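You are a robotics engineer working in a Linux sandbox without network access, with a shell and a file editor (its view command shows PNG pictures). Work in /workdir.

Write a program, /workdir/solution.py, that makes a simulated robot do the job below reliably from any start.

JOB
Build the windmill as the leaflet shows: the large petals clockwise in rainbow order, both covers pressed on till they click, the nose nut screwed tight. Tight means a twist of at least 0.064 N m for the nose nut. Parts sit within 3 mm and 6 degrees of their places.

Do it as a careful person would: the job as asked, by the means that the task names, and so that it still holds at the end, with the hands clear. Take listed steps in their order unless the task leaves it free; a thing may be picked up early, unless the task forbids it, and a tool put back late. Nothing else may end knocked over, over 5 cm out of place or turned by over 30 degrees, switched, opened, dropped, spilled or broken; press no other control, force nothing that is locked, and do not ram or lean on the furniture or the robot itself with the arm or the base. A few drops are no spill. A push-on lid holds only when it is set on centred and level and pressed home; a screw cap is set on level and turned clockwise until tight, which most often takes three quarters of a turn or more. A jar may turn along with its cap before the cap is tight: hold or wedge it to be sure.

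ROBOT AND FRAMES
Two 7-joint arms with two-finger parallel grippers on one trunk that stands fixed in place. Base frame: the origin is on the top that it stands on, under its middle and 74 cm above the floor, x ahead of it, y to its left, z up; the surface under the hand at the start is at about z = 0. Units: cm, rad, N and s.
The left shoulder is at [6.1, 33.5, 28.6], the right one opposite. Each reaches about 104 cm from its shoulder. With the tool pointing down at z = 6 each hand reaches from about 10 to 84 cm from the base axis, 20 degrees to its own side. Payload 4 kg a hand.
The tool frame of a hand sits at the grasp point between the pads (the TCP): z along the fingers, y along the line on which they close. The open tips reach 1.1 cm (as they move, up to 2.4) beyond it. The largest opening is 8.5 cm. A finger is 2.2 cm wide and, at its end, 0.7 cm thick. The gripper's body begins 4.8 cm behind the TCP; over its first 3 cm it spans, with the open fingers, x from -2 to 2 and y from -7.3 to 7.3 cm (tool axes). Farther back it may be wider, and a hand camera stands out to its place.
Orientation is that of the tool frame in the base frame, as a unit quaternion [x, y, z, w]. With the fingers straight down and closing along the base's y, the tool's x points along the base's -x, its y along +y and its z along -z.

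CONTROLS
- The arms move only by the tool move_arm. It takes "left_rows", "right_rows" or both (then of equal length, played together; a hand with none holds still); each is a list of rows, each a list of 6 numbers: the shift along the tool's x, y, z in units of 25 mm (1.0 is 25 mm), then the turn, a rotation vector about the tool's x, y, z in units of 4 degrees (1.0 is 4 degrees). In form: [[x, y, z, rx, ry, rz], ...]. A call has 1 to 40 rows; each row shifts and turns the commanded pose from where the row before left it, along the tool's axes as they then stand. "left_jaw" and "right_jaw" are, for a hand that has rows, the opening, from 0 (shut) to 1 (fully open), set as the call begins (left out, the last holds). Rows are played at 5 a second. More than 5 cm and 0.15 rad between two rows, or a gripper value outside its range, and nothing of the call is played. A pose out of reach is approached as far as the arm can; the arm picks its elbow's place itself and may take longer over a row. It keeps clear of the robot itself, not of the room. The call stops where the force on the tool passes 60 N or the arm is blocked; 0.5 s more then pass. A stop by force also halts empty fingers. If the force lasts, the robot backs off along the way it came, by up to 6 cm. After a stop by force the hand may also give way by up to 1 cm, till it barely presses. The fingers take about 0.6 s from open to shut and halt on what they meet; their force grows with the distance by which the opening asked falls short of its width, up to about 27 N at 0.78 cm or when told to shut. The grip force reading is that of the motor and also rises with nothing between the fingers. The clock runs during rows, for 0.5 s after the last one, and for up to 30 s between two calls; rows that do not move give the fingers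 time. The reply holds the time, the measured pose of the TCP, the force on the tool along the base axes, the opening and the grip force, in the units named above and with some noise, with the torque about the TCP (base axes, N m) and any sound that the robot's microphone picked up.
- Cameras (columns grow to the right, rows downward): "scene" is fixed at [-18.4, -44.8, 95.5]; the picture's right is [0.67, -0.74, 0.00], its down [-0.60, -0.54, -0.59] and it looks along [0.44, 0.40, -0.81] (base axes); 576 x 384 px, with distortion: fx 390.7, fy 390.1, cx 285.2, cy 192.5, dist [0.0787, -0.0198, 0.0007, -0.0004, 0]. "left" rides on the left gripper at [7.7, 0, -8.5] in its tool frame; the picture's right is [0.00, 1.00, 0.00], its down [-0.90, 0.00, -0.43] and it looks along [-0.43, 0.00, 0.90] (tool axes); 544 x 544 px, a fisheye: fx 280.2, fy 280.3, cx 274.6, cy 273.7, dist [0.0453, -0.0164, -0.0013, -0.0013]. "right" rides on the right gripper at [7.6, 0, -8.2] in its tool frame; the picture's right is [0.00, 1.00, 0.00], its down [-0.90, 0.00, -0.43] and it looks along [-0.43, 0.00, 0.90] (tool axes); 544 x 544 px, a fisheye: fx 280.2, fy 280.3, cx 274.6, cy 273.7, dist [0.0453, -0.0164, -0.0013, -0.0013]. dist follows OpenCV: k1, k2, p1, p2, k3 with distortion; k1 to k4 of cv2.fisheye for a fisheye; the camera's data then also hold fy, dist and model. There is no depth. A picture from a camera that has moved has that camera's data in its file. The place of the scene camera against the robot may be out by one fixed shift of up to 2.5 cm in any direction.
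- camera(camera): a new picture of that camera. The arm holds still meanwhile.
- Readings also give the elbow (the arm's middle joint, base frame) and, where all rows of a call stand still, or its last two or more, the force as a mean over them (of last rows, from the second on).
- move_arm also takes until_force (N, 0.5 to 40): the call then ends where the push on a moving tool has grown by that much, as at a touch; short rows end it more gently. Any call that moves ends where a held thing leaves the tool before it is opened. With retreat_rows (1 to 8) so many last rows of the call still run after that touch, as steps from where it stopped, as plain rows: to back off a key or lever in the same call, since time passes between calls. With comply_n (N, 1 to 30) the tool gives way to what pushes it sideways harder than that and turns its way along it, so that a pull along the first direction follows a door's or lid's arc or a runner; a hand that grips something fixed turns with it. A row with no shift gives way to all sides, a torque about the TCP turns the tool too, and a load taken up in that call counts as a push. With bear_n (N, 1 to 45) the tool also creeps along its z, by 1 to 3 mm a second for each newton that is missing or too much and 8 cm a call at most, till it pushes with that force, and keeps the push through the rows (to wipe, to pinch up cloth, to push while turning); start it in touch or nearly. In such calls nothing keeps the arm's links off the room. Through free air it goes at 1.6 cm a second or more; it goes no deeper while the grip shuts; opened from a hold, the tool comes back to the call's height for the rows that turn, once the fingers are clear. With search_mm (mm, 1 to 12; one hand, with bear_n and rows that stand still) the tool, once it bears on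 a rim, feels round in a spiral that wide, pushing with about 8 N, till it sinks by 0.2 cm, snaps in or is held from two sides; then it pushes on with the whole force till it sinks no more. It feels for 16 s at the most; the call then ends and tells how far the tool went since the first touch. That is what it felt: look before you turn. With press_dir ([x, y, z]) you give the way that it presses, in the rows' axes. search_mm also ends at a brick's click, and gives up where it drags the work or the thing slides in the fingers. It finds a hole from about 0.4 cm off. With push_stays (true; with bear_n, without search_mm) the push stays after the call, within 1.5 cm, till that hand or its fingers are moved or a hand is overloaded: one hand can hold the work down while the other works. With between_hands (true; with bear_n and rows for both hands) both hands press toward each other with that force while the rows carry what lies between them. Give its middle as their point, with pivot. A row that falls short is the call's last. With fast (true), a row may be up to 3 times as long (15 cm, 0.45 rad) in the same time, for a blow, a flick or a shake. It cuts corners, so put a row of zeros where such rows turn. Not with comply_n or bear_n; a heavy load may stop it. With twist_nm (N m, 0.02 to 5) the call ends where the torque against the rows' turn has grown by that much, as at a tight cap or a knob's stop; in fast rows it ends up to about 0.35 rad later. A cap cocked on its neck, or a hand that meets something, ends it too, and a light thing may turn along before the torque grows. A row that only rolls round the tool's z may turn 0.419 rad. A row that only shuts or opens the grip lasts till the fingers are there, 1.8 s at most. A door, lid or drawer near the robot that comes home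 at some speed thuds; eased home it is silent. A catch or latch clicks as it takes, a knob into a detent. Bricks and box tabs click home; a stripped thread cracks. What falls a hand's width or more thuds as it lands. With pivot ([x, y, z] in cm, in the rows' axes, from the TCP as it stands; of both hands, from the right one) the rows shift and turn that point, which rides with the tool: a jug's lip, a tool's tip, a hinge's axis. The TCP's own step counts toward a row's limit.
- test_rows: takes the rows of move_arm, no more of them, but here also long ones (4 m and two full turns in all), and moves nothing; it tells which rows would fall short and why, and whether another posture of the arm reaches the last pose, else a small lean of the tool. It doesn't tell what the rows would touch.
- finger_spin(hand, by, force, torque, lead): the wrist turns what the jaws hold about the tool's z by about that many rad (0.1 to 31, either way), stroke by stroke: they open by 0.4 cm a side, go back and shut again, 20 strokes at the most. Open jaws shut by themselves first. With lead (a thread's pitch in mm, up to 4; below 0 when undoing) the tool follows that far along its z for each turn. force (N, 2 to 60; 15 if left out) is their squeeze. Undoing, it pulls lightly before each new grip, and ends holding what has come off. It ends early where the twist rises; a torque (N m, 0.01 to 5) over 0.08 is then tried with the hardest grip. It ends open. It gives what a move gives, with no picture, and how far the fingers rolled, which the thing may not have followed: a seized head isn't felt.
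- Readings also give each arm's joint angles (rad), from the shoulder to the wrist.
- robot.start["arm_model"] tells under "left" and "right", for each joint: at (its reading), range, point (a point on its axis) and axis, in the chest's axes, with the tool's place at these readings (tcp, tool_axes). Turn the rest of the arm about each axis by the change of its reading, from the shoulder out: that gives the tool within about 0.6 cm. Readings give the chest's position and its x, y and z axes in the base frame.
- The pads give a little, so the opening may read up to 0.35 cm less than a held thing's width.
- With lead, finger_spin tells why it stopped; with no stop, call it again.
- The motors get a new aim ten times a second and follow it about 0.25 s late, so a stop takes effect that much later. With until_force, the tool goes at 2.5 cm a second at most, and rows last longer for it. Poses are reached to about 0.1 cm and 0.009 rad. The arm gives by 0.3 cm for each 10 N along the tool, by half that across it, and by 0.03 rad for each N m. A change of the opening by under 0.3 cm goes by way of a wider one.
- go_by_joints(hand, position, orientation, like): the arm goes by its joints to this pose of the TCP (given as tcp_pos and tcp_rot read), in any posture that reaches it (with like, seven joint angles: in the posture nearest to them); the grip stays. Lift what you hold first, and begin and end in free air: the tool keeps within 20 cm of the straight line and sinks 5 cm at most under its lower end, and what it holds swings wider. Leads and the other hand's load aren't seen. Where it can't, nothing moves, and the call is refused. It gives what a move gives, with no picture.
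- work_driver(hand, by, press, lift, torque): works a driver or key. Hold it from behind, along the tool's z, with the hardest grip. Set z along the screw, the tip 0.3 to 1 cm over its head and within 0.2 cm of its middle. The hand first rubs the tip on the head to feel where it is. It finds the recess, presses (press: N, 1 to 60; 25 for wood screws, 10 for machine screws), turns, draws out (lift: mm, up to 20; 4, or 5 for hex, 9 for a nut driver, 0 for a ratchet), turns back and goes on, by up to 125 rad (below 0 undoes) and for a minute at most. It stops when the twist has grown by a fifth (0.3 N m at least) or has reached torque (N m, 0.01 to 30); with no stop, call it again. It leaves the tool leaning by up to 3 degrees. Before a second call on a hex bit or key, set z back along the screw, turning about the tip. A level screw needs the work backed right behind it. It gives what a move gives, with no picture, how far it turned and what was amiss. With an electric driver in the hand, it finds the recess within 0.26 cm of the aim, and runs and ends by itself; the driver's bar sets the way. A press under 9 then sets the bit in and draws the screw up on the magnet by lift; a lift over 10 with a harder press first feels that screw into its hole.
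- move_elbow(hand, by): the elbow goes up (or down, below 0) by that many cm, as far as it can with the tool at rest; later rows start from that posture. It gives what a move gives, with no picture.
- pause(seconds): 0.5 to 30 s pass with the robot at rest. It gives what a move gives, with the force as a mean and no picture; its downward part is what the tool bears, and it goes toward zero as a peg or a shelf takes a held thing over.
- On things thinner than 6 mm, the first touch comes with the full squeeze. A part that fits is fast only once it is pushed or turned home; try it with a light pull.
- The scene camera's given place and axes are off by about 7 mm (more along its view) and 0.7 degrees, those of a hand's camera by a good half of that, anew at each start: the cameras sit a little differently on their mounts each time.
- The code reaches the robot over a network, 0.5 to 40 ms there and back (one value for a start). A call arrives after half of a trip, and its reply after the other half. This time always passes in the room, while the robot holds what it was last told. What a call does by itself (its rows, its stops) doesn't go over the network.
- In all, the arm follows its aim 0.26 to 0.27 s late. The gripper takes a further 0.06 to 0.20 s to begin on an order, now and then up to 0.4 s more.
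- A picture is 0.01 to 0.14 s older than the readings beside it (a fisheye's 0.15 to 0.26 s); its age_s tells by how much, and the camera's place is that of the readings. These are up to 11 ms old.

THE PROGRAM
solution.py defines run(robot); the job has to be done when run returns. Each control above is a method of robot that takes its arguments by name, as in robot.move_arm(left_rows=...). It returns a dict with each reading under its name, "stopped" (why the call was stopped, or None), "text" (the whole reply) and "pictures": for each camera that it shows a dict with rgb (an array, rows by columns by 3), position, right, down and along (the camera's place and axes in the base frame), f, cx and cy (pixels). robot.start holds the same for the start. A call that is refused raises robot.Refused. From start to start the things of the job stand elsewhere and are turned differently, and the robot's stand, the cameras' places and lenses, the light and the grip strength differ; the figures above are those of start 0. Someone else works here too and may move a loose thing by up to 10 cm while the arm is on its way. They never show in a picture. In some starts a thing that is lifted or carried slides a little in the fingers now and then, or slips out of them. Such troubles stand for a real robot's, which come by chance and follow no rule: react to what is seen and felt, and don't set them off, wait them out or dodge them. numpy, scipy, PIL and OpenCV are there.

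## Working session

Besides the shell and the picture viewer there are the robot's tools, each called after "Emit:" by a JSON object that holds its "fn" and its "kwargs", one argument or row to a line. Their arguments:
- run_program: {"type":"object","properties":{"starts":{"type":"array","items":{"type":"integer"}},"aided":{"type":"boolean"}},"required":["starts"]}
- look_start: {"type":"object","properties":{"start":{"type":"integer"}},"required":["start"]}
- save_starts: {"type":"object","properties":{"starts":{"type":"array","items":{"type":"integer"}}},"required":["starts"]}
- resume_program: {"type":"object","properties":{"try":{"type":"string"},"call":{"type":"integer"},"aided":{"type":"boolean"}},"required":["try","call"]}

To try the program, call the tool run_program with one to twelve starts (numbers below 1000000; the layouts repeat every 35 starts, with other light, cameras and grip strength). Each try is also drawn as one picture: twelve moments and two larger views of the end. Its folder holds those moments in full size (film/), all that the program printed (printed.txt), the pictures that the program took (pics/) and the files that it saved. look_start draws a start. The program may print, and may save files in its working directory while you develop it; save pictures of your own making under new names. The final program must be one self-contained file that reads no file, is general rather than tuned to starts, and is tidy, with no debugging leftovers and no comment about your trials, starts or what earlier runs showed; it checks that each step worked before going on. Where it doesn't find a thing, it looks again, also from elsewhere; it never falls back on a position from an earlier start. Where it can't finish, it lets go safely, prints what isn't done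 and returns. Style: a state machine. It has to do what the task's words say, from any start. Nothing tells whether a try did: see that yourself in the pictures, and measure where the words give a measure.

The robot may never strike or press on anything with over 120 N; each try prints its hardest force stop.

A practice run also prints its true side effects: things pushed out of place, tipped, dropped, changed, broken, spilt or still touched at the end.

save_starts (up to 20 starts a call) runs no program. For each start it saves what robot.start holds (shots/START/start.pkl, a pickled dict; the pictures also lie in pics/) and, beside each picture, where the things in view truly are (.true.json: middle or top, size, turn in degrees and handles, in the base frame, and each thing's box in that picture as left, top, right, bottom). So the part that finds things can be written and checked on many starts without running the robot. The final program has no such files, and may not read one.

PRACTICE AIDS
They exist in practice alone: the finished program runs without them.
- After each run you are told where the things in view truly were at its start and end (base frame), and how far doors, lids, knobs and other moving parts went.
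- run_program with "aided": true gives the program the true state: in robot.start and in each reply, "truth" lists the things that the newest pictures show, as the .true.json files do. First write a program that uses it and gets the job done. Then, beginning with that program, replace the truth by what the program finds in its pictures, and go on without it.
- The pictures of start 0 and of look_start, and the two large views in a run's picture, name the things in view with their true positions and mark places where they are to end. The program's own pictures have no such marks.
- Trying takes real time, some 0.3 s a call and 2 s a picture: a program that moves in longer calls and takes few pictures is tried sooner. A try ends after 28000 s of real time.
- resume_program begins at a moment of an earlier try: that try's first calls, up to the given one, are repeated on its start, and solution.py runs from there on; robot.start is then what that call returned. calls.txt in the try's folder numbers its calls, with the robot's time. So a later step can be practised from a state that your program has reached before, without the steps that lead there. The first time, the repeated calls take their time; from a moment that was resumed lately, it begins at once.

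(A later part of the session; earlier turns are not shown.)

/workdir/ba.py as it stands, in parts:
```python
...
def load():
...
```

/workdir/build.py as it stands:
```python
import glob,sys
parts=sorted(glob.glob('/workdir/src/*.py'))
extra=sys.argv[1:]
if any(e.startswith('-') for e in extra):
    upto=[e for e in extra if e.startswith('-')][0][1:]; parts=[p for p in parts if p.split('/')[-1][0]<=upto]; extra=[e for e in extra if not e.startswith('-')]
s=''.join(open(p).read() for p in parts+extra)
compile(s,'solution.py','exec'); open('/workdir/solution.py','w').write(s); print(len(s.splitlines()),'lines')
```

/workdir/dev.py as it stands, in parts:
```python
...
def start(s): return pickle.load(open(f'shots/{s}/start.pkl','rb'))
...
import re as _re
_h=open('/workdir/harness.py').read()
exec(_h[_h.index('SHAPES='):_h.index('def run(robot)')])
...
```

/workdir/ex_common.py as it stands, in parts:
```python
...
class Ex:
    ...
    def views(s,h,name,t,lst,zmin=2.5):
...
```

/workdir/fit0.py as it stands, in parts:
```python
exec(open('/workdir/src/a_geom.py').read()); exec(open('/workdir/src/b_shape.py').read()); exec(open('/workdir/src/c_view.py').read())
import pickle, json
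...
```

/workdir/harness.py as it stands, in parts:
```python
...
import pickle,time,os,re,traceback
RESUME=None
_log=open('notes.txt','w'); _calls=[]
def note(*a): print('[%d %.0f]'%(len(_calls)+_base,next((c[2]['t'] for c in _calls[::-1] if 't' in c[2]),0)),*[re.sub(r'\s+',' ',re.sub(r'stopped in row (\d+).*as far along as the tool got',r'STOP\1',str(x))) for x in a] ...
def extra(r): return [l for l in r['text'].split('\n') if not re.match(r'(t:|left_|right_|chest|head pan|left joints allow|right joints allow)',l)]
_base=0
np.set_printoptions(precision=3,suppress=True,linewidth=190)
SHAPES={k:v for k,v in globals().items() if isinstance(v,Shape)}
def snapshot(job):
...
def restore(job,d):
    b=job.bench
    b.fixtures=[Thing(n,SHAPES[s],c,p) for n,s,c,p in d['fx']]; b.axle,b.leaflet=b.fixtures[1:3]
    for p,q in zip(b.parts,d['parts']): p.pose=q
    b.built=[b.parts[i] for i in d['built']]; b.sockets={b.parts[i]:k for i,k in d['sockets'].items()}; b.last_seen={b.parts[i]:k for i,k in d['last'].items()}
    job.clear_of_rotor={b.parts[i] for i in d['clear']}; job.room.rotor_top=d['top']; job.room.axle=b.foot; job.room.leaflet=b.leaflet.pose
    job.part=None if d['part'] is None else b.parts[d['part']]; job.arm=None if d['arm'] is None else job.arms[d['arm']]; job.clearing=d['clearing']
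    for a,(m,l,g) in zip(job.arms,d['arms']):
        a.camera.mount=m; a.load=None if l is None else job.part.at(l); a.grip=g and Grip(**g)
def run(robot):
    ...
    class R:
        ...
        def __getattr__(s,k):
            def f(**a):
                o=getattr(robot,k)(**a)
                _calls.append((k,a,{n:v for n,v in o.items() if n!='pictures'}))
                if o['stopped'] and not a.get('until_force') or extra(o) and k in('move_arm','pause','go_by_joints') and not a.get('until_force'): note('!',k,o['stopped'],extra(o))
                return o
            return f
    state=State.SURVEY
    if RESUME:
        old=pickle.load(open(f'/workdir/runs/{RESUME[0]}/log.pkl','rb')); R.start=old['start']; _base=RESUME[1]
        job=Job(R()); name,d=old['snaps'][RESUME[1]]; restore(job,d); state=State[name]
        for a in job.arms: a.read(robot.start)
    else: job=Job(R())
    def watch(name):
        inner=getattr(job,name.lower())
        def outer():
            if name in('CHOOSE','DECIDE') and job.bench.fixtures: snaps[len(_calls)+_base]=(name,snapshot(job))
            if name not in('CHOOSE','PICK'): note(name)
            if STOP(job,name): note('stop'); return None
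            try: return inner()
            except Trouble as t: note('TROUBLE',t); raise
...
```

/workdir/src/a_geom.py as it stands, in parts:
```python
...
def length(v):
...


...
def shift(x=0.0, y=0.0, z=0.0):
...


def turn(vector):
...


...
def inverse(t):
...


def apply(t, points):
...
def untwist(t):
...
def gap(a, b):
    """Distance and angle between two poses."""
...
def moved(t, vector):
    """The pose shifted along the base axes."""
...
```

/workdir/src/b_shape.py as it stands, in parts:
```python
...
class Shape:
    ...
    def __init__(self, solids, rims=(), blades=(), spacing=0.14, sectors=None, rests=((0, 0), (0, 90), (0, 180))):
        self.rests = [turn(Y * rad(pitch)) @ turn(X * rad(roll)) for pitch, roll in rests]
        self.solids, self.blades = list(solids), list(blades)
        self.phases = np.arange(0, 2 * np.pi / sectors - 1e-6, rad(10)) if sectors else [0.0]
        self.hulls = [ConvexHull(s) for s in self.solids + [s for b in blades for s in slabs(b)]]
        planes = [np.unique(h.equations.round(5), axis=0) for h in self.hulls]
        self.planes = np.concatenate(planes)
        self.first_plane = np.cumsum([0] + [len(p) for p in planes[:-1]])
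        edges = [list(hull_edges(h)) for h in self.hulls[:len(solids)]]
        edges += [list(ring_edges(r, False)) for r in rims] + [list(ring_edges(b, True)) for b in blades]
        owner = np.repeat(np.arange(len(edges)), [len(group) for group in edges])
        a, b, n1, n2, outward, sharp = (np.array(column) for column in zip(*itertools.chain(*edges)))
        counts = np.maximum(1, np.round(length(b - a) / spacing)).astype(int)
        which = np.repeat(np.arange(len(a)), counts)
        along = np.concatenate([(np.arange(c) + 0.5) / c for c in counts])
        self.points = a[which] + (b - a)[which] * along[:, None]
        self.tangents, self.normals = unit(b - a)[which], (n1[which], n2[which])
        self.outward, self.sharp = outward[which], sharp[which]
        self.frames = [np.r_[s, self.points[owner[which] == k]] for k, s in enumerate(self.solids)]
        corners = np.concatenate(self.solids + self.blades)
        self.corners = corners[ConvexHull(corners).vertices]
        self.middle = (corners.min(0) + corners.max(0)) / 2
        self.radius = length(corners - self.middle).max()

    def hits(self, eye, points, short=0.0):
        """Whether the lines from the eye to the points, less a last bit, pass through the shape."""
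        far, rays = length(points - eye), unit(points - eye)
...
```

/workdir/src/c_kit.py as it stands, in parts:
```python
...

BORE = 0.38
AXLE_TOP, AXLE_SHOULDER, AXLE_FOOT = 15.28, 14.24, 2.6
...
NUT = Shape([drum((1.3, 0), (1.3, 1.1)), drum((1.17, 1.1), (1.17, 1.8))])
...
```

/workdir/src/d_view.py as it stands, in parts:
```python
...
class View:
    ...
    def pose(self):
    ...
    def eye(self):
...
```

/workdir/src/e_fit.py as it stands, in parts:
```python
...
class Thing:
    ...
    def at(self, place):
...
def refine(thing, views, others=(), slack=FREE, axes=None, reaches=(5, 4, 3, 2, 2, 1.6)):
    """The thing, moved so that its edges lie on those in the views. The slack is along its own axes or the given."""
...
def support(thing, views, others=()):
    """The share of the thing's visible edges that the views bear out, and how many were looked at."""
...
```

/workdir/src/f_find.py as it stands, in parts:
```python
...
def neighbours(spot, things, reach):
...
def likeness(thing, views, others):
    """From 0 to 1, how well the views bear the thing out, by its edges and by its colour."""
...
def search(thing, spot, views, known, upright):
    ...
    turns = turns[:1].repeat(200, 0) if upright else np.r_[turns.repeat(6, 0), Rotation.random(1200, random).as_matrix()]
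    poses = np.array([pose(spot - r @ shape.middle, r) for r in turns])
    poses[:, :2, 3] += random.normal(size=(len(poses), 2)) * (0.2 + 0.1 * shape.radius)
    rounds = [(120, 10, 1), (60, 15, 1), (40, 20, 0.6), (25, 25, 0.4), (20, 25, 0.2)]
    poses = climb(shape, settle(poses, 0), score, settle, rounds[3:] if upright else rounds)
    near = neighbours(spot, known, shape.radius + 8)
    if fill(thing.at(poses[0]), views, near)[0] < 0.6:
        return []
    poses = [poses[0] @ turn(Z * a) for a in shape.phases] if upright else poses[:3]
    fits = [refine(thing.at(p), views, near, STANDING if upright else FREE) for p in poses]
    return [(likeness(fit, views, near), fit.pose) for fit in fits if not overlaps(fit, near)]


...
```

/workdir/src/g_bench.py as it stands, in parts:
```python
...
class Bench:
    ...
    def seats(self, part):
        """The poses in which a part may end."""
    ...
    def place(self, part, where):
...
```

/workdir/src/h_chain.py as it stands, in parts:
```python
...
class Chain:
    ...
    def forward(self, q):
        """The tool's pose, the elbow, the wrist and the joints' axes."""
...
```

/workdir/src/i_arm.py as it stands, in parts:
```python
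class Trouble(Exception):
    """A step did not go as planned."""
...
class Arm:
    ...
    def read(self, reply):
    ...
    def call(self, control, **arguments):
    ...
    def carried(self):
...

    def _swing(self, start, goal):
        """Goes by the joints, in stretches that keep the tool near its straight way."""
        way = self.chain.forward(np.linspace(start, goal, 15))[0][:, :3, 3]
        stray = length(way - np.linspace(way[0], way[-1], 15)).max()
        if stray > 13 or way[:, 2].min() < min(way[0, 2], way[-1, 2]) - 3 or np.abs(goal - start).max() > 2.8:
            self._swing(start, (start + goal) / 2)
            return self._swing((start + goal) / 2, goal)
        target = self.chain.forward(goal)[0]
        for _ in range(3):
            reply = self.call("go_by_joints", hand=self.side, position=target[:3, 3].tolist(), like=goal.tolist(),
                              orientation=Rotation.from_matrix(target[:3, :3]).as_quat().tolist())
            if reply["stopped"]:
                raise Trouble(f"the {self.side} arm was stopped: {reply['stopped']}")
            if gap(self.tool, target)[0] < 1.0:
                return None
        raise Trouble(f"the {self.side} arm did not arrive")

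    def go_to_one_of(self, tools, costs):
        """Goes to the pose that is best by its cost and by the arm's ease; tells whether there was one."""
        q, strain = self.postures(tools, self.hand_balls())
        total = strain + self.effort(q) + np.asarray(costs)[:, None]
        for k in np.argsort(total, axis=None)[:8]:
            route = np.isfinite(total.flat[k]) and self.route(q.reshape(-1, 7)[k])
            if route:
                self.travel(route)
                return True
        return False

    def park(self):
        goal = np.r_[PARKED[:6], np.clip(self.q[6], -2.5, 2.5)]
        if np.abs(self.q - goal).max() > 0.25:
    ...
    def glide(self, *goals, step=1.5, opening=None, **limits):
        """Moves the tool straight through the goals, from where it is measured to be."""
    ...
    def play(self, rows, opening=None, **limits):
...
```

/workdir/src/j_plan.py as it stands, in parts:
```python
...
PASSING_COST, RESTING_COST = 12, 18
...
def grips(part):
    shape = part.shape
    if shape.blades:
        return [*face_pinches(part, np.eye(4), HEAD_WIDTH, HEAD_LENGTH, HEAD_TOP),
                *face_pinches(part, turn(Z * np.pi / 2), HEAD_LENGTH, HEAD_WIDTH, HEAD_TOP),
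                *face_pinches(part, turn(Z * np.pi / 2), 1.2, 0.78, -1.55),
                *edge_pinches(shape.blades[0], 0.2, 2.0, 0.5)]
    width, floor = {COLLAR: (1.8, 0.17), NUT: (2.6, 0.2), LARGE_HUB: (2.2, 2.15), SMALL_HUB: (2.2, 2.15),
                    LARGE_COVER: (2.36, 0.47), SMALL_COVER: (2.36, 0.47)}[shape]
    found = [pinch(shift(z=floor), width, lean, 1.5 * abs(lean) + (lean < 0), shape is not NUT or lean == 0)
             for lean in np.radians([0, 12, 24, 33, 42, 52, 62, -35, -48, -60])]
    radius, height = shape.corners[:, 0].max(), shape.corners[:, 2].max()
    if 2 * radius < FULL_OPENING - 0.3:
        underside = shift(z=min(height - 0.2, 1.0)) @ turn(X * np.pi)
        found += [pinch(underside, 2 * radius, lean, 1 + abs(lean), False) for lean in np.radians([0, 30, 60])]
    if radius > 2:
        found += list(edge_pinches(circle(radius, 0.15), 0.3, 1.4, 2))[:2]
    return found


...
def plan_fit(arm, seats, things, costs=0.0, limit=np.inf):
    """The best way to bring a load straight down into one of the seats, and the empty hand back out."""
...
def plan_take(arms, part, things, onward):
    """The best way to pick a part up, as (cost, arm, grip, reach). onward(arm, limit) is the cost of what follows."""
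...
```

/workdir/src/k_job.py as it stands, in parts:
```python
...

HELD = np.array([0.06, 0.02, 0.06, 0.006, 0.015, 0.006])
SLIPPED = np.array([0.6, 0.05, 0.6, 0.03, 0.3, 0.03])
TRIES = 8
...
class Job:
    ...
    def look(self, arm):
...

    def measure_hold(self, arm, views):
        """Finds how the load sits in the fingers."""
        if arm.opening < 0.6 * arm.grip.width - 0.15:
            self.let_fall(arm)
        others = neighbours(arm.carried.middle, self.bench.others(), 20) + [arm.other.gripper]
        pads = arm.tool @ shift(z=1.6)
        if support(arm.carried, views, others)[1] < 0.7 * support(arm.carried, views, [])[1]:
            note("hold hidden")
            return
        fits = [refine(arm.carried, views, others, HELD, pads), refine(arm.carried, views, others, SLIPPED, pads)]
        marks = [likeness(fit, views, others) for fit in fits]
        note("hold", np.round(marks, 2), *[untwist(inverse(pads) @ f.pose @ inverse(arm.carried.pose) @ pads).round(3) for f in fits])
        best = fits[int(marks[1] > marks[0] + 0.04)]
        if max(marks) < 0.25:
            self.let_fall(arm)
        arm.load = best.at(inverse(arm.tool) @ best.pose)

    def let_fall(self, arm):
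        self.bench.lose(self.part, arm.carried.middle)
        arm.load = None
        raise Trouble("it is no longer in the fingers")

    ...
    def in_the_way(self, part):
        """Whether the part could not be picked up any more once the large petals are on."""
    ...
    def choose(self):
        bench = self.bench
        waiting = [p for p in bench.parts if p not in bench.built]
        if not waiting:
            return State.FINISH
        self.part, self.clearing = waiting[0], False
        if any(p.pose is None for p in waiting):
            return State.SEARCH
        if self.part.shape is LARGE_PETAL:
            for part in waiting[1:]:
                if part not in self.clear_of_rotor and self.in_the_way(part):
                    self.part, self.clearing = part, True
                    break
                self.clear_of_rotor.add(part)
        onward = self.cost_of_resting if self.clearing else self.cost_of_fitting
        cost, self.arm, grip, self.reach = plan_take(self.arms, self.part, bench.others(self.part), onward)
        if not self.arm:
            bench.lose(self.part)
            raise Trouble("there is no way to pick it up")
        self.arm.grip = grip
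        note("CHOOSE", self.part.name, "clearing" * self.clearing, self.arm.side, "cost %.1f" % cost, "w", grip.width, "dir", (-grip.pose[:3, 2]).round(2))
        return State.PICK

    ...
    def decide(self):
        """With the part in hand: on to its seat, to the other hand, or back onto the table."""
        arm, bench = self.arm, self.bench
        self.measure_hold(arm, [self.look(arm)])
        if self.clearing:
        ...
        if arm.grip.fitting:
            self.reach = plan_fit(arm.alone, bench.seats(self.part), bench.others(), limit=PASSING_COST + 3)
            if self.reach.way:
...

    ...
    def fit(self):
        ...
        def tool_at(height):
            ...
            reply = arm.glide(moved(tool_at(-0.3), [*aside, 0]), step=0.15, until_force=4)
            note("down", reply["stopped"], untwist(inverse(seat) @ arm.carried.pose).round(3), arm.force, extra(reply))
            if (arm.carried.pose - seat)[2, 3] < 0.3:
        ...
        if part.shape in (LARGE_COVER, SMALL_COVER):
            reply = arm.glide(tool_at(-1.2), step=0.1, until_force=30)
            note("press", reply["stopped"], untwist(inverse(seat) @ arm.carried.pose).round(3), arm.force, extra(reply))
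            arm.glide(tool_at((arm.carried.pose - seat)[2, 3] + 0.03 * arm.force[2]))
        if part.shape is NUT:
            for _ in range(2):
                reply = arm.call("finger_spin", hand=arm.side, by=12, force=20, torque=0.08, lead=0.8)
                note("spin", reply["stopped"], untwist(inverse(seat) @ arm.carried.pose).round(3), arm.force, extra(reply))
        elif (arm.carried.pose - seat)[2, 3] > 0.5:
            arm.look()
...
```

View /workdir/tmp/v.png

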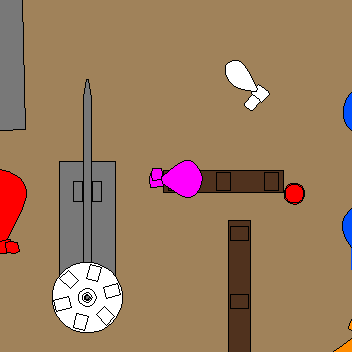

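```bash
cd /workdir && python3 - <<'E'
def sub(f,a,b,n=1):
    s=open(f).read(); assert s.count(a)>=1,(f,a); open(f,'w').write(s.replace(a,b) if n==0 else s.replace(a,b,n))
def cut(f,a,b,new):
    s=open(f).read(); i=s.index(a); k=s.index(b,i); open(f,'w').write(s[:i]+new+s[k:])
# swing fallback
cut('src/i_arm.py',"    def _swing(self","    def go_to_one_of",'''    def _swing(self, start, goal):
        """Goes by the joints, in stretches that keep the tool near its straight way and that the robot accepts."""
        tools = self.chain.forward(np.linspace(start, goal, 15))[0]
        way, span = tools[:, :3, 3], np.abs(goal - start).max()
        stray = length(way - np.linspace(way[0], way[-1], 15)).max()
        direct = stray < 13 and way[:, 2].min() > min(way[0, 2], way[-1, 2]) - 3 and span < 2.8
        if direct and self._jump(goal):
            return
        if span > 0.3:
            self._swing(start, (start + goal) / 2)
            self._swing((start + goal) / 2, goal)
        elif self.glide(*tools[7::7])["stopped"]:
            raise Trouble(f"the {self.side} arm was stopped on its way")

    def _jump(self, goal):
        target = self.chain.forward(goal)[0]
        for _ in range(3):
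            try:
                reply = self.call("go_by_joints", hand=self.side, position=target[:3, 3].tolist(), like=goal.tolist(),
                                  orientation=Rotation.from_matrix(target[:3, :3]).as_quat().tolist())
            except Trouble as t:
                note("refused", self.side, self.q, goal, t)
                return False
            if reply["stopped"]:
                raise Trouble(f"the {self.side} arm was stopped: {reply['stopped']}")
            if gap(self.tool, target)[0] < 1.0:
                return True
        raise Trouble(f"the {self.side} arm did not arrive")

''')
# twins
sub('src/b_shape.py',"""        self.radius = length(corners - self.middle).max()
""","""        self.radius = length(corners - self.middle).max()
        centres = [blade.mean(0) for blade in blades]
        self.lookalikes = [np.eye(4)] + [pose(c) @ turn(X * np.pi) @ pose(-c) for c in centres]
""")
sub('src/f_find.py',"if upright else poses[:3]","if upright else [*poses[:3], *(poses[0] @ shape.lookalikes[1:] if shape.blades else ())]")
sub('src/c_kit.py',"BORE = 0.38","BORE = 0.39")
# hold
cut('src/k_job.py',"    def measure_hold","    def let_fall",'''    def measure_hold(self, arm, views):
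        """Finds how the load sits in the fingers."""
        if arm.opening < max(0.07, arm.grip.width - 0.6):
            self.let_fall(arm)
        others = neighbours(arm.carried.middle, self.bench.others(), 20) + [arm.other.gripper]
        pads = arm.tool @ shift(z=1.6)
        sight = apply(inverse(pads), views[0].eye)
        axes = pads @ turn(Y * math.atan2(sight[0], sight[2]))
        count = support(arm.carried, views, others)[1]
        if count < max(0.7 * support(arm.carried, views, [])[1], 25):
            note("hold hidden", count)
            return
        fits = [refine(arm.carried, views, others, HELD, axes), refine(arm.carried, views, others, SLIPPED, axes)]
        marks = [likeness(fit, views, others) for fit in fits]
        note("hold", count, np.round(marks, 2), *[untwist(inverse(axes) @ f.pose @ inverse(arm.carried.pose) @ axes).round(3) for f in fits])
        best = fits[int(marks[1] > marks[0] + (0.2 if len(views) == 1 else 0))]
        if max(marks) > 0.3:
            arm.load = best.at(inverse(arm.tool) @ best.pose)

''')
sub('src/k_job.py',"HELD = np.array([0.06, 0.02, 0.06, 0.006, 0.015, 0.006])","HELD = np.array([0.2, 0.03, 0.008, 0.01, 0.1, 0.01])")
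sub('src/k_job.py',"SLIPPED = np.array([0.6, 0.05, 0.6, 0.03, 0.3, 0.03])","SLIPPED = np.array([0.6, 0.06, 0.6, 0.05, 0.3, 0.05])")
sub('src/k_job.py',"self.reach = plan_fit(arm.alone, bench.seats(self.part), bench.others(), limit=PASSING_COST + 3)","self.reach = plan_fit(arm.alone, [moved(s, 0.25 * Z) for s in bench.seats(self.part)], bench.others(), limit=PASSING_COST + 3)")
sub('src/k_job.py',"""                if part not in self.clear_of_rotor and self.in_the_way(part):
                    self.part, self.clearing = part, True
                    break
""","""                if part not in self.clear_of_rotor and self.in_the_way(part):
                    self.part, self.clearing = part, True
                    if plan_take(self.arms, part, bench.others(part), self.cost_of_resting)[1]:
                        break
                    self.part, self.clearing = waiting[0], False
""")
sub('src/j_plan.py',"COLLAR: (1.8, 0.17)","COLLAR: (1.8, 0.22)")
sub('harness.py',"""    if RESUME:
""","""    RESUME=None
    if robot.start['t']>1:
        import glob
        for run_,n in RESUMES:
            o=pickle.load(open(f'/workdir/runs/{run_}/log.pkl','rb')); c=[c[2] for c in o['calls'][:n-o['base']] if 't' in c[2]][-1]
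            if all(length(np.subtract(c[k],robot.start[k]))<.6 for k in('left_tcp_pos','right_tcp_pos')): RESUME=run_,n
""")
sub('harness.py',"RESUME=None\n_log","RESUMES=[('010_start16',320)]\n_log")
sub('harness.py',"snaps[len(_calls)+_base]=(name,snapshot(job))","snaps.setdefault(len(_calls)+_base,(name,snapshot(job)))")
sub('harness.py',"    for p,q in zip(b.parts,d['parts']): p.pose=q","    for p,q in zip(b.parts,d['parts']): b.place(p,q)")
sub('src/k_job.py',"""            note("down", reply["stopped"], untwist(inverse(seat) @ arm.carried.pose).round(3), arm.force, extra(reply))""","""            note("down", reply["stopped"], untwist(inverse(seat) @ arm.carried.pose).round(3), arm.force, extra(reply)[bool(reply["stopped"]):])""")
E
python3 build.py harness.py; python3 -c "
import pickle;l=pickle.load(open('runs/010_start16/log.pkl','rb'));print([k for k in l['snaps'] if k>300])"; sed -n 318,323p runs/010_start16/calls.txt
```

```text
2167 lines
[305, 320, 323, 326, 329]
318 573.5 s move_arm
319 574.8 s move_arm
320 576.6 s move_arm
321 577.7 s pause
322 577.7 s camera
323 579.8 s move_arm
```

Emit:
{"fn": "resume_program", "kwargs": {
  "try": "010_start16",
  "call": 320
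}}

```text
start 16: the program ran to its end; ended at 1309 s after 358 calls; force stops 0; side effects: none; picture: runs/011_start16/film.png
truly, at the start (base frame, cm): axle collar middle [37.4, 9.4, 0.7], turned 9.0 degrees; large hub middle [17.9, 58.0, 2.0], turned -132.0 degrees; large petal middle [33.6, 40.6, 2.9], turned 90.0 degrees; large petal middle [55.0, -18.1, 1.2], turned 28.0 degrees; large petal middle [22.1, 12.7, 1.2], turned -147.0 degrees; large petal middle [45.4, 47.4, 1.2], turned -17.0 degrees; large petal middle [31.7, 0.9, 1.5], turned -172.0 degrees; large petal middle [45.4, 64.5, 1.2], turned 107.0 degrees; small hub middle [8.5, 13.0, 2.0], turned -136.0 degrees; small petal middle [23.7, -10.1, 1.4], turned 152.0 degrees; small petal middle [66.7, 7.4, 1.4], turned 51.0 degrees; small petal middle [52.2, 12.1, 1.4], turned 147.0 degrees; large hub cover middle [30.7, 27.7, 0.8], turned -77.0 degrees; small hub cover middle [37.0, -38.5, 0.8], turned 178.0 degrees; nose nut middle [14.7, -10.5, 0.9], turned 103.0 degrees; windmill stick middle [47.1, 17.0, 8.0], turned -90.0 degrees
truly, at the end (base frame, cm): large hub middle [34.0, 17.0, 6.0], turned 175.0 degrees; large petal middle [41.7, 16.2, 6.4], turned -5.0 degrees; large petal middle [37.1, 9.8, 6.4], turned -65.0 degrees; large petal middle [29.4, 10.7, 6.4], turned -125.0 degrees; large petal middle [26.2, 17.8, 6.4], turned 175.0 degrees; large petal middle [30.8, 24.1, 6.4], turned 115.0 degrees; large petal middle [38.6, 23.3, 6.4], turned 55.0 degrees; small hub middle [34.0, 17.0, 11.1], turned -145.0 degrees; small petal middle [30.1, 14.2, 11.1], turned -145.0 degrees; small petal middle [38.3, 15.0, 11.1], turned -25.0 degrees; small petal middle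 [33.5, 21.8, 11.1], turned 95.0 degrees; large hub cover middle [34.0, 17.0, 8.3], turned 10.0 degrees; small hub cover middle [34.0, 17.0, 13.4], turned -143.0 degrees; nose nut middle [34.0, 17.0, 15.3], turned -145.0 degrees
not done: []
```

Emit:
{"fn": "run_program", "kwargs": {
  "starts": [1,4,8]
}}

```text
start 1: the program ran to its end; ended at 442 s after 234 calls; force stops 0; side effects: mill petal large is still touched; picture: runs/012_start1/film.png
truly, at the start (base frame, cm): axle collar middle [29.2, 5.3, 0.7], turned 5.0 degrees; large hub middle [24.6, 36.9, 2.0], turned -83.0 degrees; large petal middle [44.8, 2.8, 1.2], turned 9.0 degrees; large petal middle [25.7, -40.7, 1.2], turned 161.0 degrees; large petal middle [9.9, -12.2, 1.2], turned 110.0 degrees; large petal middle [45.6, 28.9, 1.2], turned -171.0 degrees; large petal middle [29.8, -18.9, 1.2], turned 18.0 degrees; large petal middle [12.5, 12.7, 1.2], turned -80.0 degrees; small hub middle [32.4, -55.6, 2.0], turned -167.0 degrees; small petal middle [60.6, -27.4, 1.4], turned 51.0 degrees; small petal middle [49.1, -19.1, 2.0], turned -87.0 degrees; small petal middle [25.5, -5.5, 1.4], turned -74.0 degrees; large hub cover middle [38.6, 46.0, 0.8], turned -54.0 degrees; small hub cover middle [57.3, -43.1, 0.8], turned 119.0 degrees; nose nut middle [47.0, -33.9, 0.9], turned -33.0 degrees; leaflet middle [63.9, 20.8, 13.3], turned -89.0 degrees
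truly, at the end (base frame, cm): large hub middle [34.0, -8.0, 6.0], turned -42.0 degrees; large petal middle [39.7, -13.4, 6.3], turned -42.0 degrees; large petal middle [32.2, -15.7, 6.3], turned -102.0 degrees; large petal middle [9.8, -12.1, 15.2], turned 110.0 degrees; large petal middle [45.6, 28.9, 1.2], turned -171.0 degrees; large petal middle [41.1, -44.1, 1.2], turned 0.0 degrees; large petal middle [12.5, 12.7, 1.2], turned -80.0 degrees; small hub middle [32.4, -55.6, 2.0], turned -167.0 degrees; small petal middle [60.6, -27.4, 1.4], turned 51.0 degrees; small petal middle [49.1, -19.1, 2.0], turned -87.0 degrees; small petal middle [25.9, 22.1, 1.4], turned -91.0 degrees; large hub cover middle [38.6, 46.0, 0.8], turned -54.0 degrees; small hub cover middle [57.3, -43.1, 0.8], turned 119.0 degrees; nose nut middle [47.0, -33.9, 0.9], turned -33.0 degrees; windmill stick middle [47.1, -8.0, 8.0], turned -90.0 degrees
yellow petal: the left arm has no free way
yellow petal: the left arm has no free way
yellow petal: the left arm has no free way
yellow petal: the left arm has no free way

start 4: the program ran to its end; ended at 1008 s after 569 calls; force stops 0; side effects: none; picture: runs/012_start4/film.png
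truly, at the start (base frame, cm): axle collar middle [30.2, 24.2, 0.7], turned 127.0 degrees; large hub middle [10.6, 48.5, 2.0], turned 8.0 degrees; large petal middle [42.7, 27.8, 1.2], turned -88.0 degrees; large petal middle [19.3, 24.8, 1.2], turned -35.0 degrees; large petal middle [41.9, -6.6, 2.9], turned -90.0 degrees; large petal middle [31.1, 46.4, 1.2], turned -159.0 degrees; large petal middle [29.5, -11.5, 1.2], turned 84.0 degrees; large petal middle [20.3, 12.4, 1.2], turned -173.0 degrees; small hub middle [13.1, -10.0, 2.0], turned -24.0 degrees; small petal middle [44.3, -22.1, 1.4], turned -116.0 degrees; small petal middle [59.3, 0.5, 1.4], turned -5.0 degrees; small petal middle [52.7, 8.1, 1.4], turned -87.0 degrees; large hub cover middle [26.0, 58.5, 0.8], turned 8.0 degrees; small hub cover middle [33.6, -29.1, 0.8], turned -157.0 degrees; nose nut middle [37.3, -19.4, 0.9], turned -151.0 degrees; leaflet middle [60.3, 49.8, 13.3], turned -89.0 degrees
truly, at the end (base frame, cm): large hub middle [34.1, 17.0, 6.0], turned 4.0 degrees; large petal middle [41.9, 17.4, 6.4], turned 4.0 degrees; large petal middle [38.3, 10.4, 6.4], turned -56.0 degrees; large petal middle [30.5, 10.0, 6.4], turned -116.0 degrees; large petal middle [26.3, 16.6, 6.4], turned -176.0 degrees; large petal middle [29.8, 23.6, 6.4], turned 124.0 degrees; large petal middle [37.6, 23.9, 6.4], turned 64.0 degrees; small hub middle [34.1, 17.0, 11.1], turned 23.0 degrees; small petal middle [58.9, -4.1, 1.4], turned -1.0 degrees; small petal middle [52.7, 8.1, 1.4], turned -87.0 degrees; large hub cover middle [34.1, 17.0, 8.3], turned -82.0 degrees; small hub cover middle [33.6, -29.1, 0.8], turned -157.0 degrees; nose nut middle [37.3, -19.4, 0.9], turned -151.0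 degrees; windmill stick middle [47.1, 17.0, 8.0], turned -90.0 degrees
small petal 2: something is no longer where it was
small petal 2: something is no longer where it was
small petal 2: something is no longer where it was
small petal 2: something is no longer where it was

start 8: the program ran to its end; ended at 414 s after 210 calls; force stops 0; side effects: none; picture: runs/012_start8/film.png
truly, at the start (base frame, cm): axle collar middle [23.9, -6.2, 0.7], turned 60.0 degrees; large hub middle [20.8, 37.4, 2.0], turned 111.0 degrees; large petal middle [15.6, -9.5, 1.2], turned 87.0 degrees; large petal middle [21.5, -26.2, 1.5], turned -100.0 degrees; large petal middle [38.7, -18.4, 1.2], turned -17.0 degrees; large petal middle [38.8, 22.4, 1.2], turned -156.0 degrees; large petal middle [41.5, -30.3, 1.5], turned -16.0 degrees; large petal middle [22.6, 21.7, 1.2], turned -107.0 degrees; small hub middle [30.6, -46.0, 2.0], turned 171.0 degrees; small petal middle [52.2, -44.0, 1.4], turned -162.0 degrees; small petal middle [44.4, 5.1, 1.4], turned 130.0 degrees; small petal middle [28.1, 4.8, 1.4], turned 67.0 degrees; large hub cover middle [38.4, 36.9, 0.8], turned 117.0 degrees; small hub cover middle [31.4, -61.2, 0.8], turned 134.0 degrees; nose nut middle [28.2, -13.8, 0.9], turned 142.0 degrees; leaflet middle [62.7, 19.2, 13.3], turned -91.0 degrees
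truly, at the end (base frame, cm): large hub middle [34.1, -8.0, 6.0], turned 120.0 degrees; large petal middle [15.6, -9.5, 1.2], turned 87.0 degrees; large petal middle [21.5, -26.2, 1.5], turned -100.0 degrees; large petal middle [59.0, -23.1, 1.2], turned 0.0 degrees; large petal middle [38.8, 22.4, 1.2], turned -156.0 degrees; large petal middle [41.5, -30.3, 1.5], turned -16.0 degrees; large petal middle [22.6, 21.7, 1.2], turned -107.0 degrees; small hub middle [30.6, -46.0, 2.0], turned 171.0 degrees; small petal middle [52.2, -44.0, 1.4], turned -162.0 degrees; small petal middle [44.4, 5.1, 1.4], turned 130.0 degrees; small petal middle [26.0, 37.0, 1.4], turned -90.0 degrees; large hub cover middle [38.4, 36.9, 0.8], turned 117.0 degrees; small hub cover middle [31.4, -61.2, 0.8], turned 134.0 degrees; nose nut middle [29.1, -34.9, 0.9], turned 118.0 degrees; windmill stick middle [47.1, -8.0, 8.0], turned -90.0 degrees
large hub: something is no longer where it was
red petal: the left arm has no free way
red petal: the left arm has no free way
red petal: the left arm has no free way
```

```bash
cd /workdir; cut -c1-420 runs/011_start16/notes.txt | grep -v -E "DECIDE|RECOVER|FIT$| at \[|firmer"; ls runs/011_start16
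```

```text
[322 577] hold 157 [0.89 0.89] [ 0.062 0.008 0. 0.003 -0.005 -0.008] [ 0.064 0.01 0.003 0.005 -0.006 -0.009]
[322 577] refused right [ 0.524 0.649 0.187 2.004 -2.58 0.305 -1.557] [ 0.846 0.767 0.093 1.406 -1.223 0.951 -0.393] go_by_joints was refused: it found no way there; nothing moved
[324 587] refused right [ 0.833 0.77 0.068 1.403 -1.204 0.941 -0.403] [ 1.168 0.885 -0.002 0.808 0.134 1.597 0.77 ] go_by_joints was refused: it found no way there; nothing moved
[329 598] hold 155 [0.86 0.87] [ 0.015 0.017 0.001 -0.002 -0.002 -0.001] [ 0.034 0.027 0.027 -0.005 -0.005 0.003]
[329 598] hub [-0.001 0.009 0.003 0. -0. 0.032]
[332 602] gate [0 0] None [-0.017 0.04 1.223 0.002 -0.003 -0. ] [-0.2 -0.8 -0.3]
[333 605] down STOP11 [ 0.036 0.038 -0.067 -0.002 0.006 -0.002] [ 0. -0.7 1.5] []
[337 609] seated 0.89 [ 0.052 0.021 0.042 0.001 0.044 -0.015]
[337 609] CHOOSE purple petal  left cost 6.5 w 1.56 dir [-0. -0.59 0.81]
[348 630] pick 0.89 [-0.013 -0.077 0.116 0.01 0.008 0.002]
[354 636] shut 1.62 of 1.56 [ 0.6 -0.1 1.1]
[357 639] hold 199 [0.86 0.9 ] [ 0.014 0.018 -0.003 0.011 0.012 0.006] [-0.005 0.026 -0.141 -0.006 0.016 0.009]
[361 650] hold 201 [0.82 0.87] [-0.01 0.009 -0.002 -0.001 -0.003 -0.001] [-0.026 0.015 -0.152 -0.02 0.001 0.002]
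[361 650] hub [-0.031 -0.036 0.039 0. -0.001 -0.007]
[364 654] gate [0 0] None [ 0.078 0.068 1.277 0.001 0.002 -0.002] [ 0.1 -0.3 -1.2]
[365 657] down STOP11 [-0.058 -0.019 0.029 0.003 -0.002 0.005] [-0.6 0.4 1.4] []
[369 661] seated 0.88 [ 0.007 0.028 0.034 -0.017 0.041 -0.001]
[369 661] CHOOSE large cover  right cost 3.2 w 2.36 dir [ 0.41 -0. 0.91]
[379 693] pick 0.85 [ 0.006 -0.046 -0. -0. 0. 0.009]
[385 700] shut 2.36 of 2.36 [0.1 0.2 0.4]
[388 703] hold 202 [0.82 0.83] [-0.046 -0.012 -0.003 -0.004 -0.013 0. ] [-0.062 -0.004 -0.034 -0.011 -0.018 -0.003]
[393 713] hold 203 [0.82 0.83] [ 0.089 0.006 0.001 0.004 0.05 -0.001] [ 0.094 -0.018 0.014 0.015 0.051 -0.007]
[398 718] gate [0 0] None [-0.125 -0.034 7.208 0.007 0.004 -0.003] [-0.8 0.6 -0.2]
[401 721] gate [0 0] None [-0.055 0.044 6.259 0.003 -0.005 -0.003] [-0.8 0.3 -0.9]
[403 726] down STOP4 [ 0.051 -0.041 0.535 -0.006 0.002 0.001] [ 0.1 -0.6 1. ] []
[404 727] down STOP4 [ 0.06 -0.041 0.535 -0.005 0.003 -0.001] [-0.5 -0.4 0.8] []
[405 728] down STOP4 [ 0.064 -0.022 0.519 0.003 -0.002 0.007] [-0.2 -0.6 0.9] []
[406 732] press None [ 0.208 -0.021 0.302 0.01 -0.007 0.003] [-4.1 -6.2 23.4] []
[411 738] seated 0.94 [-0.018 0.043 0.158 -0.005 -0.007 0.005]
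[411 738] CHOOSE small hub  right cost 0.3 w 2.2 dir [-0. -0. 1.]
[418 747] pick 0.71 [ 0.009 0.023 -0. -0. -0. -0.003]
[422 752] shut 2.13 of 2.2 [-0.3 -0.7 0.2]
[425 755] hold 418 [0.67 0.72] [-0.007 -0.014 -0.003 -0.007 -0.017 -0.01 ] [-0.014 -0.016 -0.155 -0.002 -0.002 -0.009]
[430 763] hold 412 [0.64 0.67] [-0. -0.008 -0.003 -0.001 -0.001 -0.002] [-0.009 -0.008 -0.139 0.004 0.014 -0. ]
[432 766] gate [0 0] None [ 0.08 -0.072 5.702 -0.001 -0.005 0.006] [-0.4 -0.4 0.2]
[437 771] gate [0 0] None [-0.015 0.059 4.682 -0.003 0.007 -0.004] [ 0.1 -0.4 -0.4]
[439 775] down STOP7 [ 0.001 -0.044 0.062 0.003 -0.003 0.006] [-0.5 0.4 1. ] ["STOP7"]
[443 779] seated 0.78 [ 0.023 -0.058 -0.039 -0.012 -0.006 -0.001]
[443 779] CHOOSE small petal 1  left cost 13.8 w 0.2 dir [ 0.52 0.75 -0.41]
[454 801] pick 0.66 [ 0.062 -0.022 -0.05 0.04 -0.012 0.003]
[457 805] shut 0.15 of 0.2 [0.7 0.3 0.6]
[460 808] hold 134 [0.61 0.73] [ 0.038 -0.001 0.001 0.002 0.023 -0.002] [ 0.11 -0.047 0.235 0.042 0.015 -0.013]
[460 808] HAND_OVER
[472 849] hold 244 [0.69 0.72] [-0.09 -0.007 0.002 -0.009 -0.024 -0.005] [-0.097 -0.056 0.081 -0. -0.042 -0.018]
[477 854] shut 1.27 of 1.17 [ 0.3 -0.8 0.6]
[483 866] hold 41 [0.78 0.84] [-0.013 -0.033 -0. -0.005 0.03 0.007] [-0.015 -0.012 -0.089 -0.02 0.036 0.02 ]
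[488 877] hold 33 [0.63 0.71] [-0.036 -0.013 0. -0.002 -0.014 0.002] [-0.038 -0.01 -0.043 -0.014 -0.013 0.011]
[488 877] hub [ 0.013 -0.008 -0.02 0. -0. 0.002]
[493 882] gate [0 0] None [ 0.014 0.009 1.237 -0.001 -0.004 -0.003] [ 0.5 0.2 -0.2]
[494 885] down STOP11 [-0.027 0.014 0.057 -0.003 0.004 0.007] [ 0.2 -1.1 0.5] []
[498 889] seated 0.93 [ 0.027 -0.003 0.17 -0.009 0.054 0.004]
[498 889] CHOOSE small petal 2  right cost 13.4 w 0.2 dir [ 0.09 0.87 -0.48]
[506 906] pick 0.57 [ 0.036 0.031 -0.028 0.01 -0.009 0.001]
[510 911] shut 0.15 of 0.2 [ 0. 0.1 -0.3]
[513 914] hold hidden 24
[513 914] HAND_OVER
[523 941] hold 138 [0.77 0.83] [ 0.095 0.035 -0.001 0.014 0.026 -0.007] [ 0.065 0.049 -0.077 0.029 0.018 -0.001]
[526 946] shut 1.27 of 1.17 [-0.1 0.1 0.3]
[532 955] hold 43 [0.8 0.82] [-0.017 0.013 -0. 0.002 -0.027 -0.001] [-0.018 0.002 -0.025 0.036 -0.026 0.018]
[537 968] hold 36 [0.74 0.8 ] [ 0.016 0.009 -0. 0.001 0.017 -0. ] [ 0.022 0.022 -0.003 0.034 0.013 0.034]
[537 968] hub [ 0.03 0.033 0.003 -0. 0. -0.002]
[542 974] gate [0 0] None [-0.035 -0.007 1.229 0.002 -0.005 0. ] [-0.4 -0.2 -0.1]
[543 976] down STOP10 [-0.045 -0.027 0.219 -0.005 0.002 0. ] [-1.1 0.4 0.2] []
[547 980] seated 0.89 [ 0.037 0.035 0.283 0.018 0.042 -0.014]
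[547 980] CHOOSE small petal 3  right cost 13.5 w 0.2 dir [ 0.09 0.87 -0.48]
[555 1006] pick 0.57 [ 0.067 -0.145 -0.019 0.006 -0.015 -0. ]
[561 1012] shut 0.13 of 0.2 [ 0.1 -0.2 1.4]
[564 1015] hold 126 [0.84 0.88] [-0.077 -0.002 0. -0.002 0.026 0.002] [-0.046 -0.014 0.082 -0.027 0.018 0.011]
[564 1015] HAND_OVER
[575 1039] hold 246 [0.65 0.65] [ 0.046 -0.026 -0.001 -0.011 -0.008 0.006] [ 0.026 -0.027 -0.066 -0.027 0.007 0.013]
[580 1044] shut 1.24 of 1.17 [0.5 1.1 2.3]
[586 1054] hold 41 [0.78 0.8 ] [-0.012 -0.006 -0. -0.002 0.008 0.003] [-0.012 0.018 -0.007 -0.001 0.006 0.019]
[591 1071] hold 33 [0.73 0.77] [-0.002 -0.017 -0. -0.002 0.027 0.003] [ 0. -0.014 -0.099 -0.015 0.028 0.002]
[591 1071] hub [ 0.032 -0.048 0.019 0.001 -0. -0.013]
[593 1074] gate [0 0] None [ 0.007 0.013 1.227 -0.001 0.001 -0.002] [ 0.5 0. -0.6]
[594 1076] down STOP10 [-0.006 -0.026 0.188 0.005 -0.007 -0.002] [-0.5 -0.2 0.5] []
[598 1080] seated 0.84 [0.003 0.019 0.32 0.023 0.047 0.006]
[598 1080] CHOOSE small cover  right cost 1.8 w 2.36 dir [ 0.21 -0. 0.98]
[608 1103] pick 0.80 [-0.015 -0.067 -0. 0. -0. -0.024]
[613 1108] shut 2.32 of 2.36 [-0.8 0.2 1.5]
[616 1111] hold 170 [0.69 0.74] [-0.012 -0.017 -0. -0.003 -0.06 0.001] [ 0.007 -0.024 -0.216 0.002 0.018 -0.002]
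[620 1119] hold 166 [0.67 0.71] [-0.02 0.001 0.001 0.001 0.012 -0.001] [-0.004 -0.018 -0.136 0.017 0.071 -0.013]
[624 1123] gate [0 0] None [ 0.009 0.041 2.217 -0.001 0.002 -0.001] [-0.2 0.3 0.2]
[629 1128] gate [0 0] None [-0.05 -0.041 1.357 -0.001 0.002 -0.001] [ 0.6 0.5 -0.2]
[631 1130] down STOP4 [ 0.064 0.021 0.646 0.002 -0.007 -0. ] [-1.3 0.1 0.6] []
[632 1131] down STOP4 [ 0.075 0.024 0.646 -0.002 0.001 -0.001] [0.4 0.3 1.4] []
[633 1132] down STOP4 [-0.003 0.069 0.606 -0.002 0.001 -0.001] [-0.3 -0.2 -0.5] []
[634 1137] press None [ 0.146 0.118 0.068 0.007 -0.003 0.002] [-3.4 -2.1 18. ] ['heard: snap']
[639 1142] seated 0.75 [ 0.012 0.034 0.344 0.029 -0.008 -0.013]
[639 1142] CHOOSE nose nut  left cost 1.9 w 2.6 dir [-0. -0. 1.]
[649 1159] pick 0.62 [-0.002 -0.051 -0. -0. -0. -0.082]
[654 1164] shut 2.62 of 2.6 [-0.5 1.4 0.5]
[657 1167] hold 107 [0.54 0.71] [ 0.011 0.022 -0.001 0. 0.018 0. ] [ 0.027 0.011 -0.261 0.001 -0.026 0. ]
[662 1176] hold 107 [0.76 0.77] [ 0.001 -0.001 -0.001 0. 0.024 -0. ] [ 0.006 -0.005 -0.113 0.007 0.014 -0.004]
[667 1181] down STOP9 [-0.024 -0.07 0.748 0.001 0.002 -0.001] [-0.1 -0.1 -0.2] []
[668 1182] down STOP4 [-0.015 -0.065 0.748 0.001 0.002 -0.001] [-0.6 0.8 0.5] []
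[669 1184] down STOP3 [-0.015 -0.065 0.748 0.001 0.002 -0.001] [0.6 0.8 0. ] []
[670 1242] spin None [ 0.038 0.15 0.568 -0.016 0.022 0.567] [ 0.5 -0.3 -0.3] ['fingers rolled: 12.008', 'strokes: 5']
[671 1302] spin None [-0.07 0.2 0.549 -0.046 0.03 1.132] [ 1.1 -0.5 -0.2] ['fingers rolled: 12.008', 'strokes: 6']
[675 1306] seated 0.64 [-0.067 -0.012 0.8 0.005 -0.066 0.002]
[675 1306] FINISH
[676 1309] real 1018 cpu 80
calls.txt
film
film.png
log.pkl
notes.txt
pics
printed.txt
solution.py
```

View /workdir/runs/011_start16/film.png

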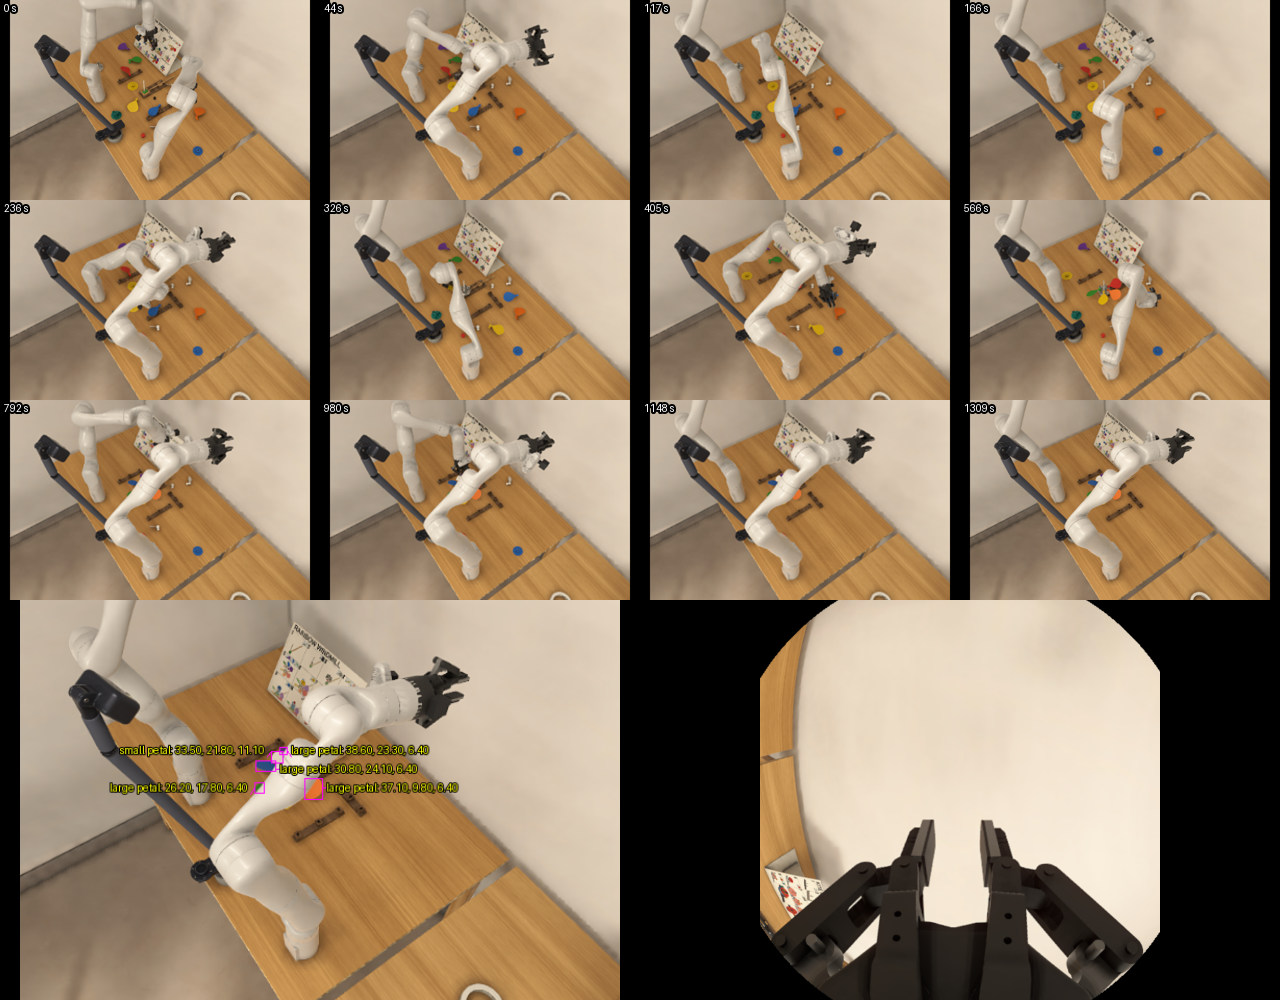

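```bash
cd /workdir && python3 - <<'E'
def sub(f,a,b,n=1):
    s=open(f).read(); assert s.count(a)>=1,(f,a); open(f,'w').write(s.replace(a,b) if n==0 else s.replace(a,b,n))
def cut(f,a,b,new):
    s=open(f).read(); i=s.index(a); k=s.index(b,i); open(f,'w').write(s[:i]+new+s[k:])
cut('src/k_job.py',"""            reply = arm.glide(tool_at(-1.2)""","""        elif (arm.carried.pose - seat)""",'''            down = arm.tool[:3, :3].T @ -Z
            for k in range(14):
                reply = arm.play([[*(down * 0.1 / 2.5), 0, 0, 0]] * 2 + [[0] * 6] * 3)
                note("press", k, reply["stopped"], untwist(inverse(seat) @ arm.carried.pose).round(3), arm.force, reply[arm.side + "_torque"], arm.opening, extra(reply))
                if arm.force[2] > 42 or reply["stopped"]:
                    break
            for j in range(k + 1):
                reply = arm.play([[*(-down * 0.2 / 2.5), 0, 0, 0]] + [[0] * 6] * 2)
                note("ease", untwist(inverse(seat) @ arm.carried.pose).round(3), arm.force)
                if arm.force[2] < 2:
                    break
        if part.shape is NUT:
            for _ in range(7):
                reply = arm.call("finger_spin", hand=arm.side, by=9, force=20, torque=0.07, lead=0.8)
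                note("spin", reply["stopped"], (arm.tool[:3, 3] - bench.foot), arm.tool[:3, 2], arm.force, arm.opening, extra(reply))
                arm.look()
                if len(extra(reply)) > 2 + ("truth" in reply["text"]):
                    break
''')
sub('src/k_job.py',"""        if hub:
            before""","""        if part.shape is NUT:
            note("nut in hand", untwist(arm.load.pose @ arm.grip.pose))
            arm.load = part.at(pose(arm.load.pose[:3, 3], inverse(arm.grip.pose)[:3, :3]))
        if hub:
            before""")
sub('harness.py',"[('010_start16',320)]","[('011_start16',386)]")
sub('harness.py',"""                _calls.append((k,a,{n:v for n,v in o.items() if n!='pictures'}))
""","""                _calls.append((k,a,{n:v for n,v in o.items() if n!='pictures'}))
                if k=='camera' and 'truth' in o: note('truth',[(t['name'][-9:],t['centre'][2],t['yaw'],t.get('tilt')) for t in o['truth'] if t['centre'][2]>7.5 and ('hub' in t['name'] or 'nut' in t['name'])])
""")
sub('harness.py',"head pan|","head pan|truth|")
E
python3 build.py harness.py; python3 -c "
import pickle;l=pickle.load(open('runs/011_start16/log.pkl','rb'));print([k for k in l['snaps'] if k>300])"; sed -n 384,388p runs/011_start16/calls.txt; cat shots/16/pics/000_left.true.json | head -c 900
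```

```text
2182 lines
[320, 337, 355, 369, 386, 411, 423, 443, 458, 481, 498, 511, 530, 547, 562, 584, 598, 614, 639, 655, 675]
384 698.2 s move_arm
385 699.5 s move_arm
386 701.7 s move_arm
387 702.7 s pause
388 702.8 s camera
{"time_s": 0.0, "things": [{"name": "axle collar", "centre": [37.4, 9.4, 0.7], "size": [1.8, 1.8, 1.4], "yaw": 9.0, "tilt": 0, "foot_top_z": [0.0, 1.4], "box": [132, 139, 149, 154]}, {"name": "large hub", "centre": [17.9, 58.0, 2.0], "size": [8.8, 8.8, 4.0], "yaw": -132.0, "tilt": 0, "foot_top_z": [0.0, 4.1], "box": [426, 0, 509, 82]}, {"name": "large petal", "centre": [33.6, 40.6, 2.9], "size": [10.7, 6.9, 4.6], "yaw": 90.0, "tilt": 3, "foot_top_z": [0.4, 5.5], "box": [326, 79, 414, 144]}, {"name": "large petal", "centre": [55.0, -18.1, 1.2], "size": [10.7, 6.9, 4.6], "yaw": 28.0, "tilt": 39, "foot_top_z": [-3.8, 6.1], "box": [13, 239, 56, 287]}, {"name": "large petal", "centre": [22.1, 12.7, 1.2], "size": [10.7, 6.9, 4.6], "yaw": -147.0, "tilt": 39, "foot_top_z": [-3.8, 6.1], "box": [120, 5, 201, 77]}, {"name": "large petal", "centre": [45.4, 47.4, 1.2], "size": [10.7, 6.9, 4.6], "yaw"
```

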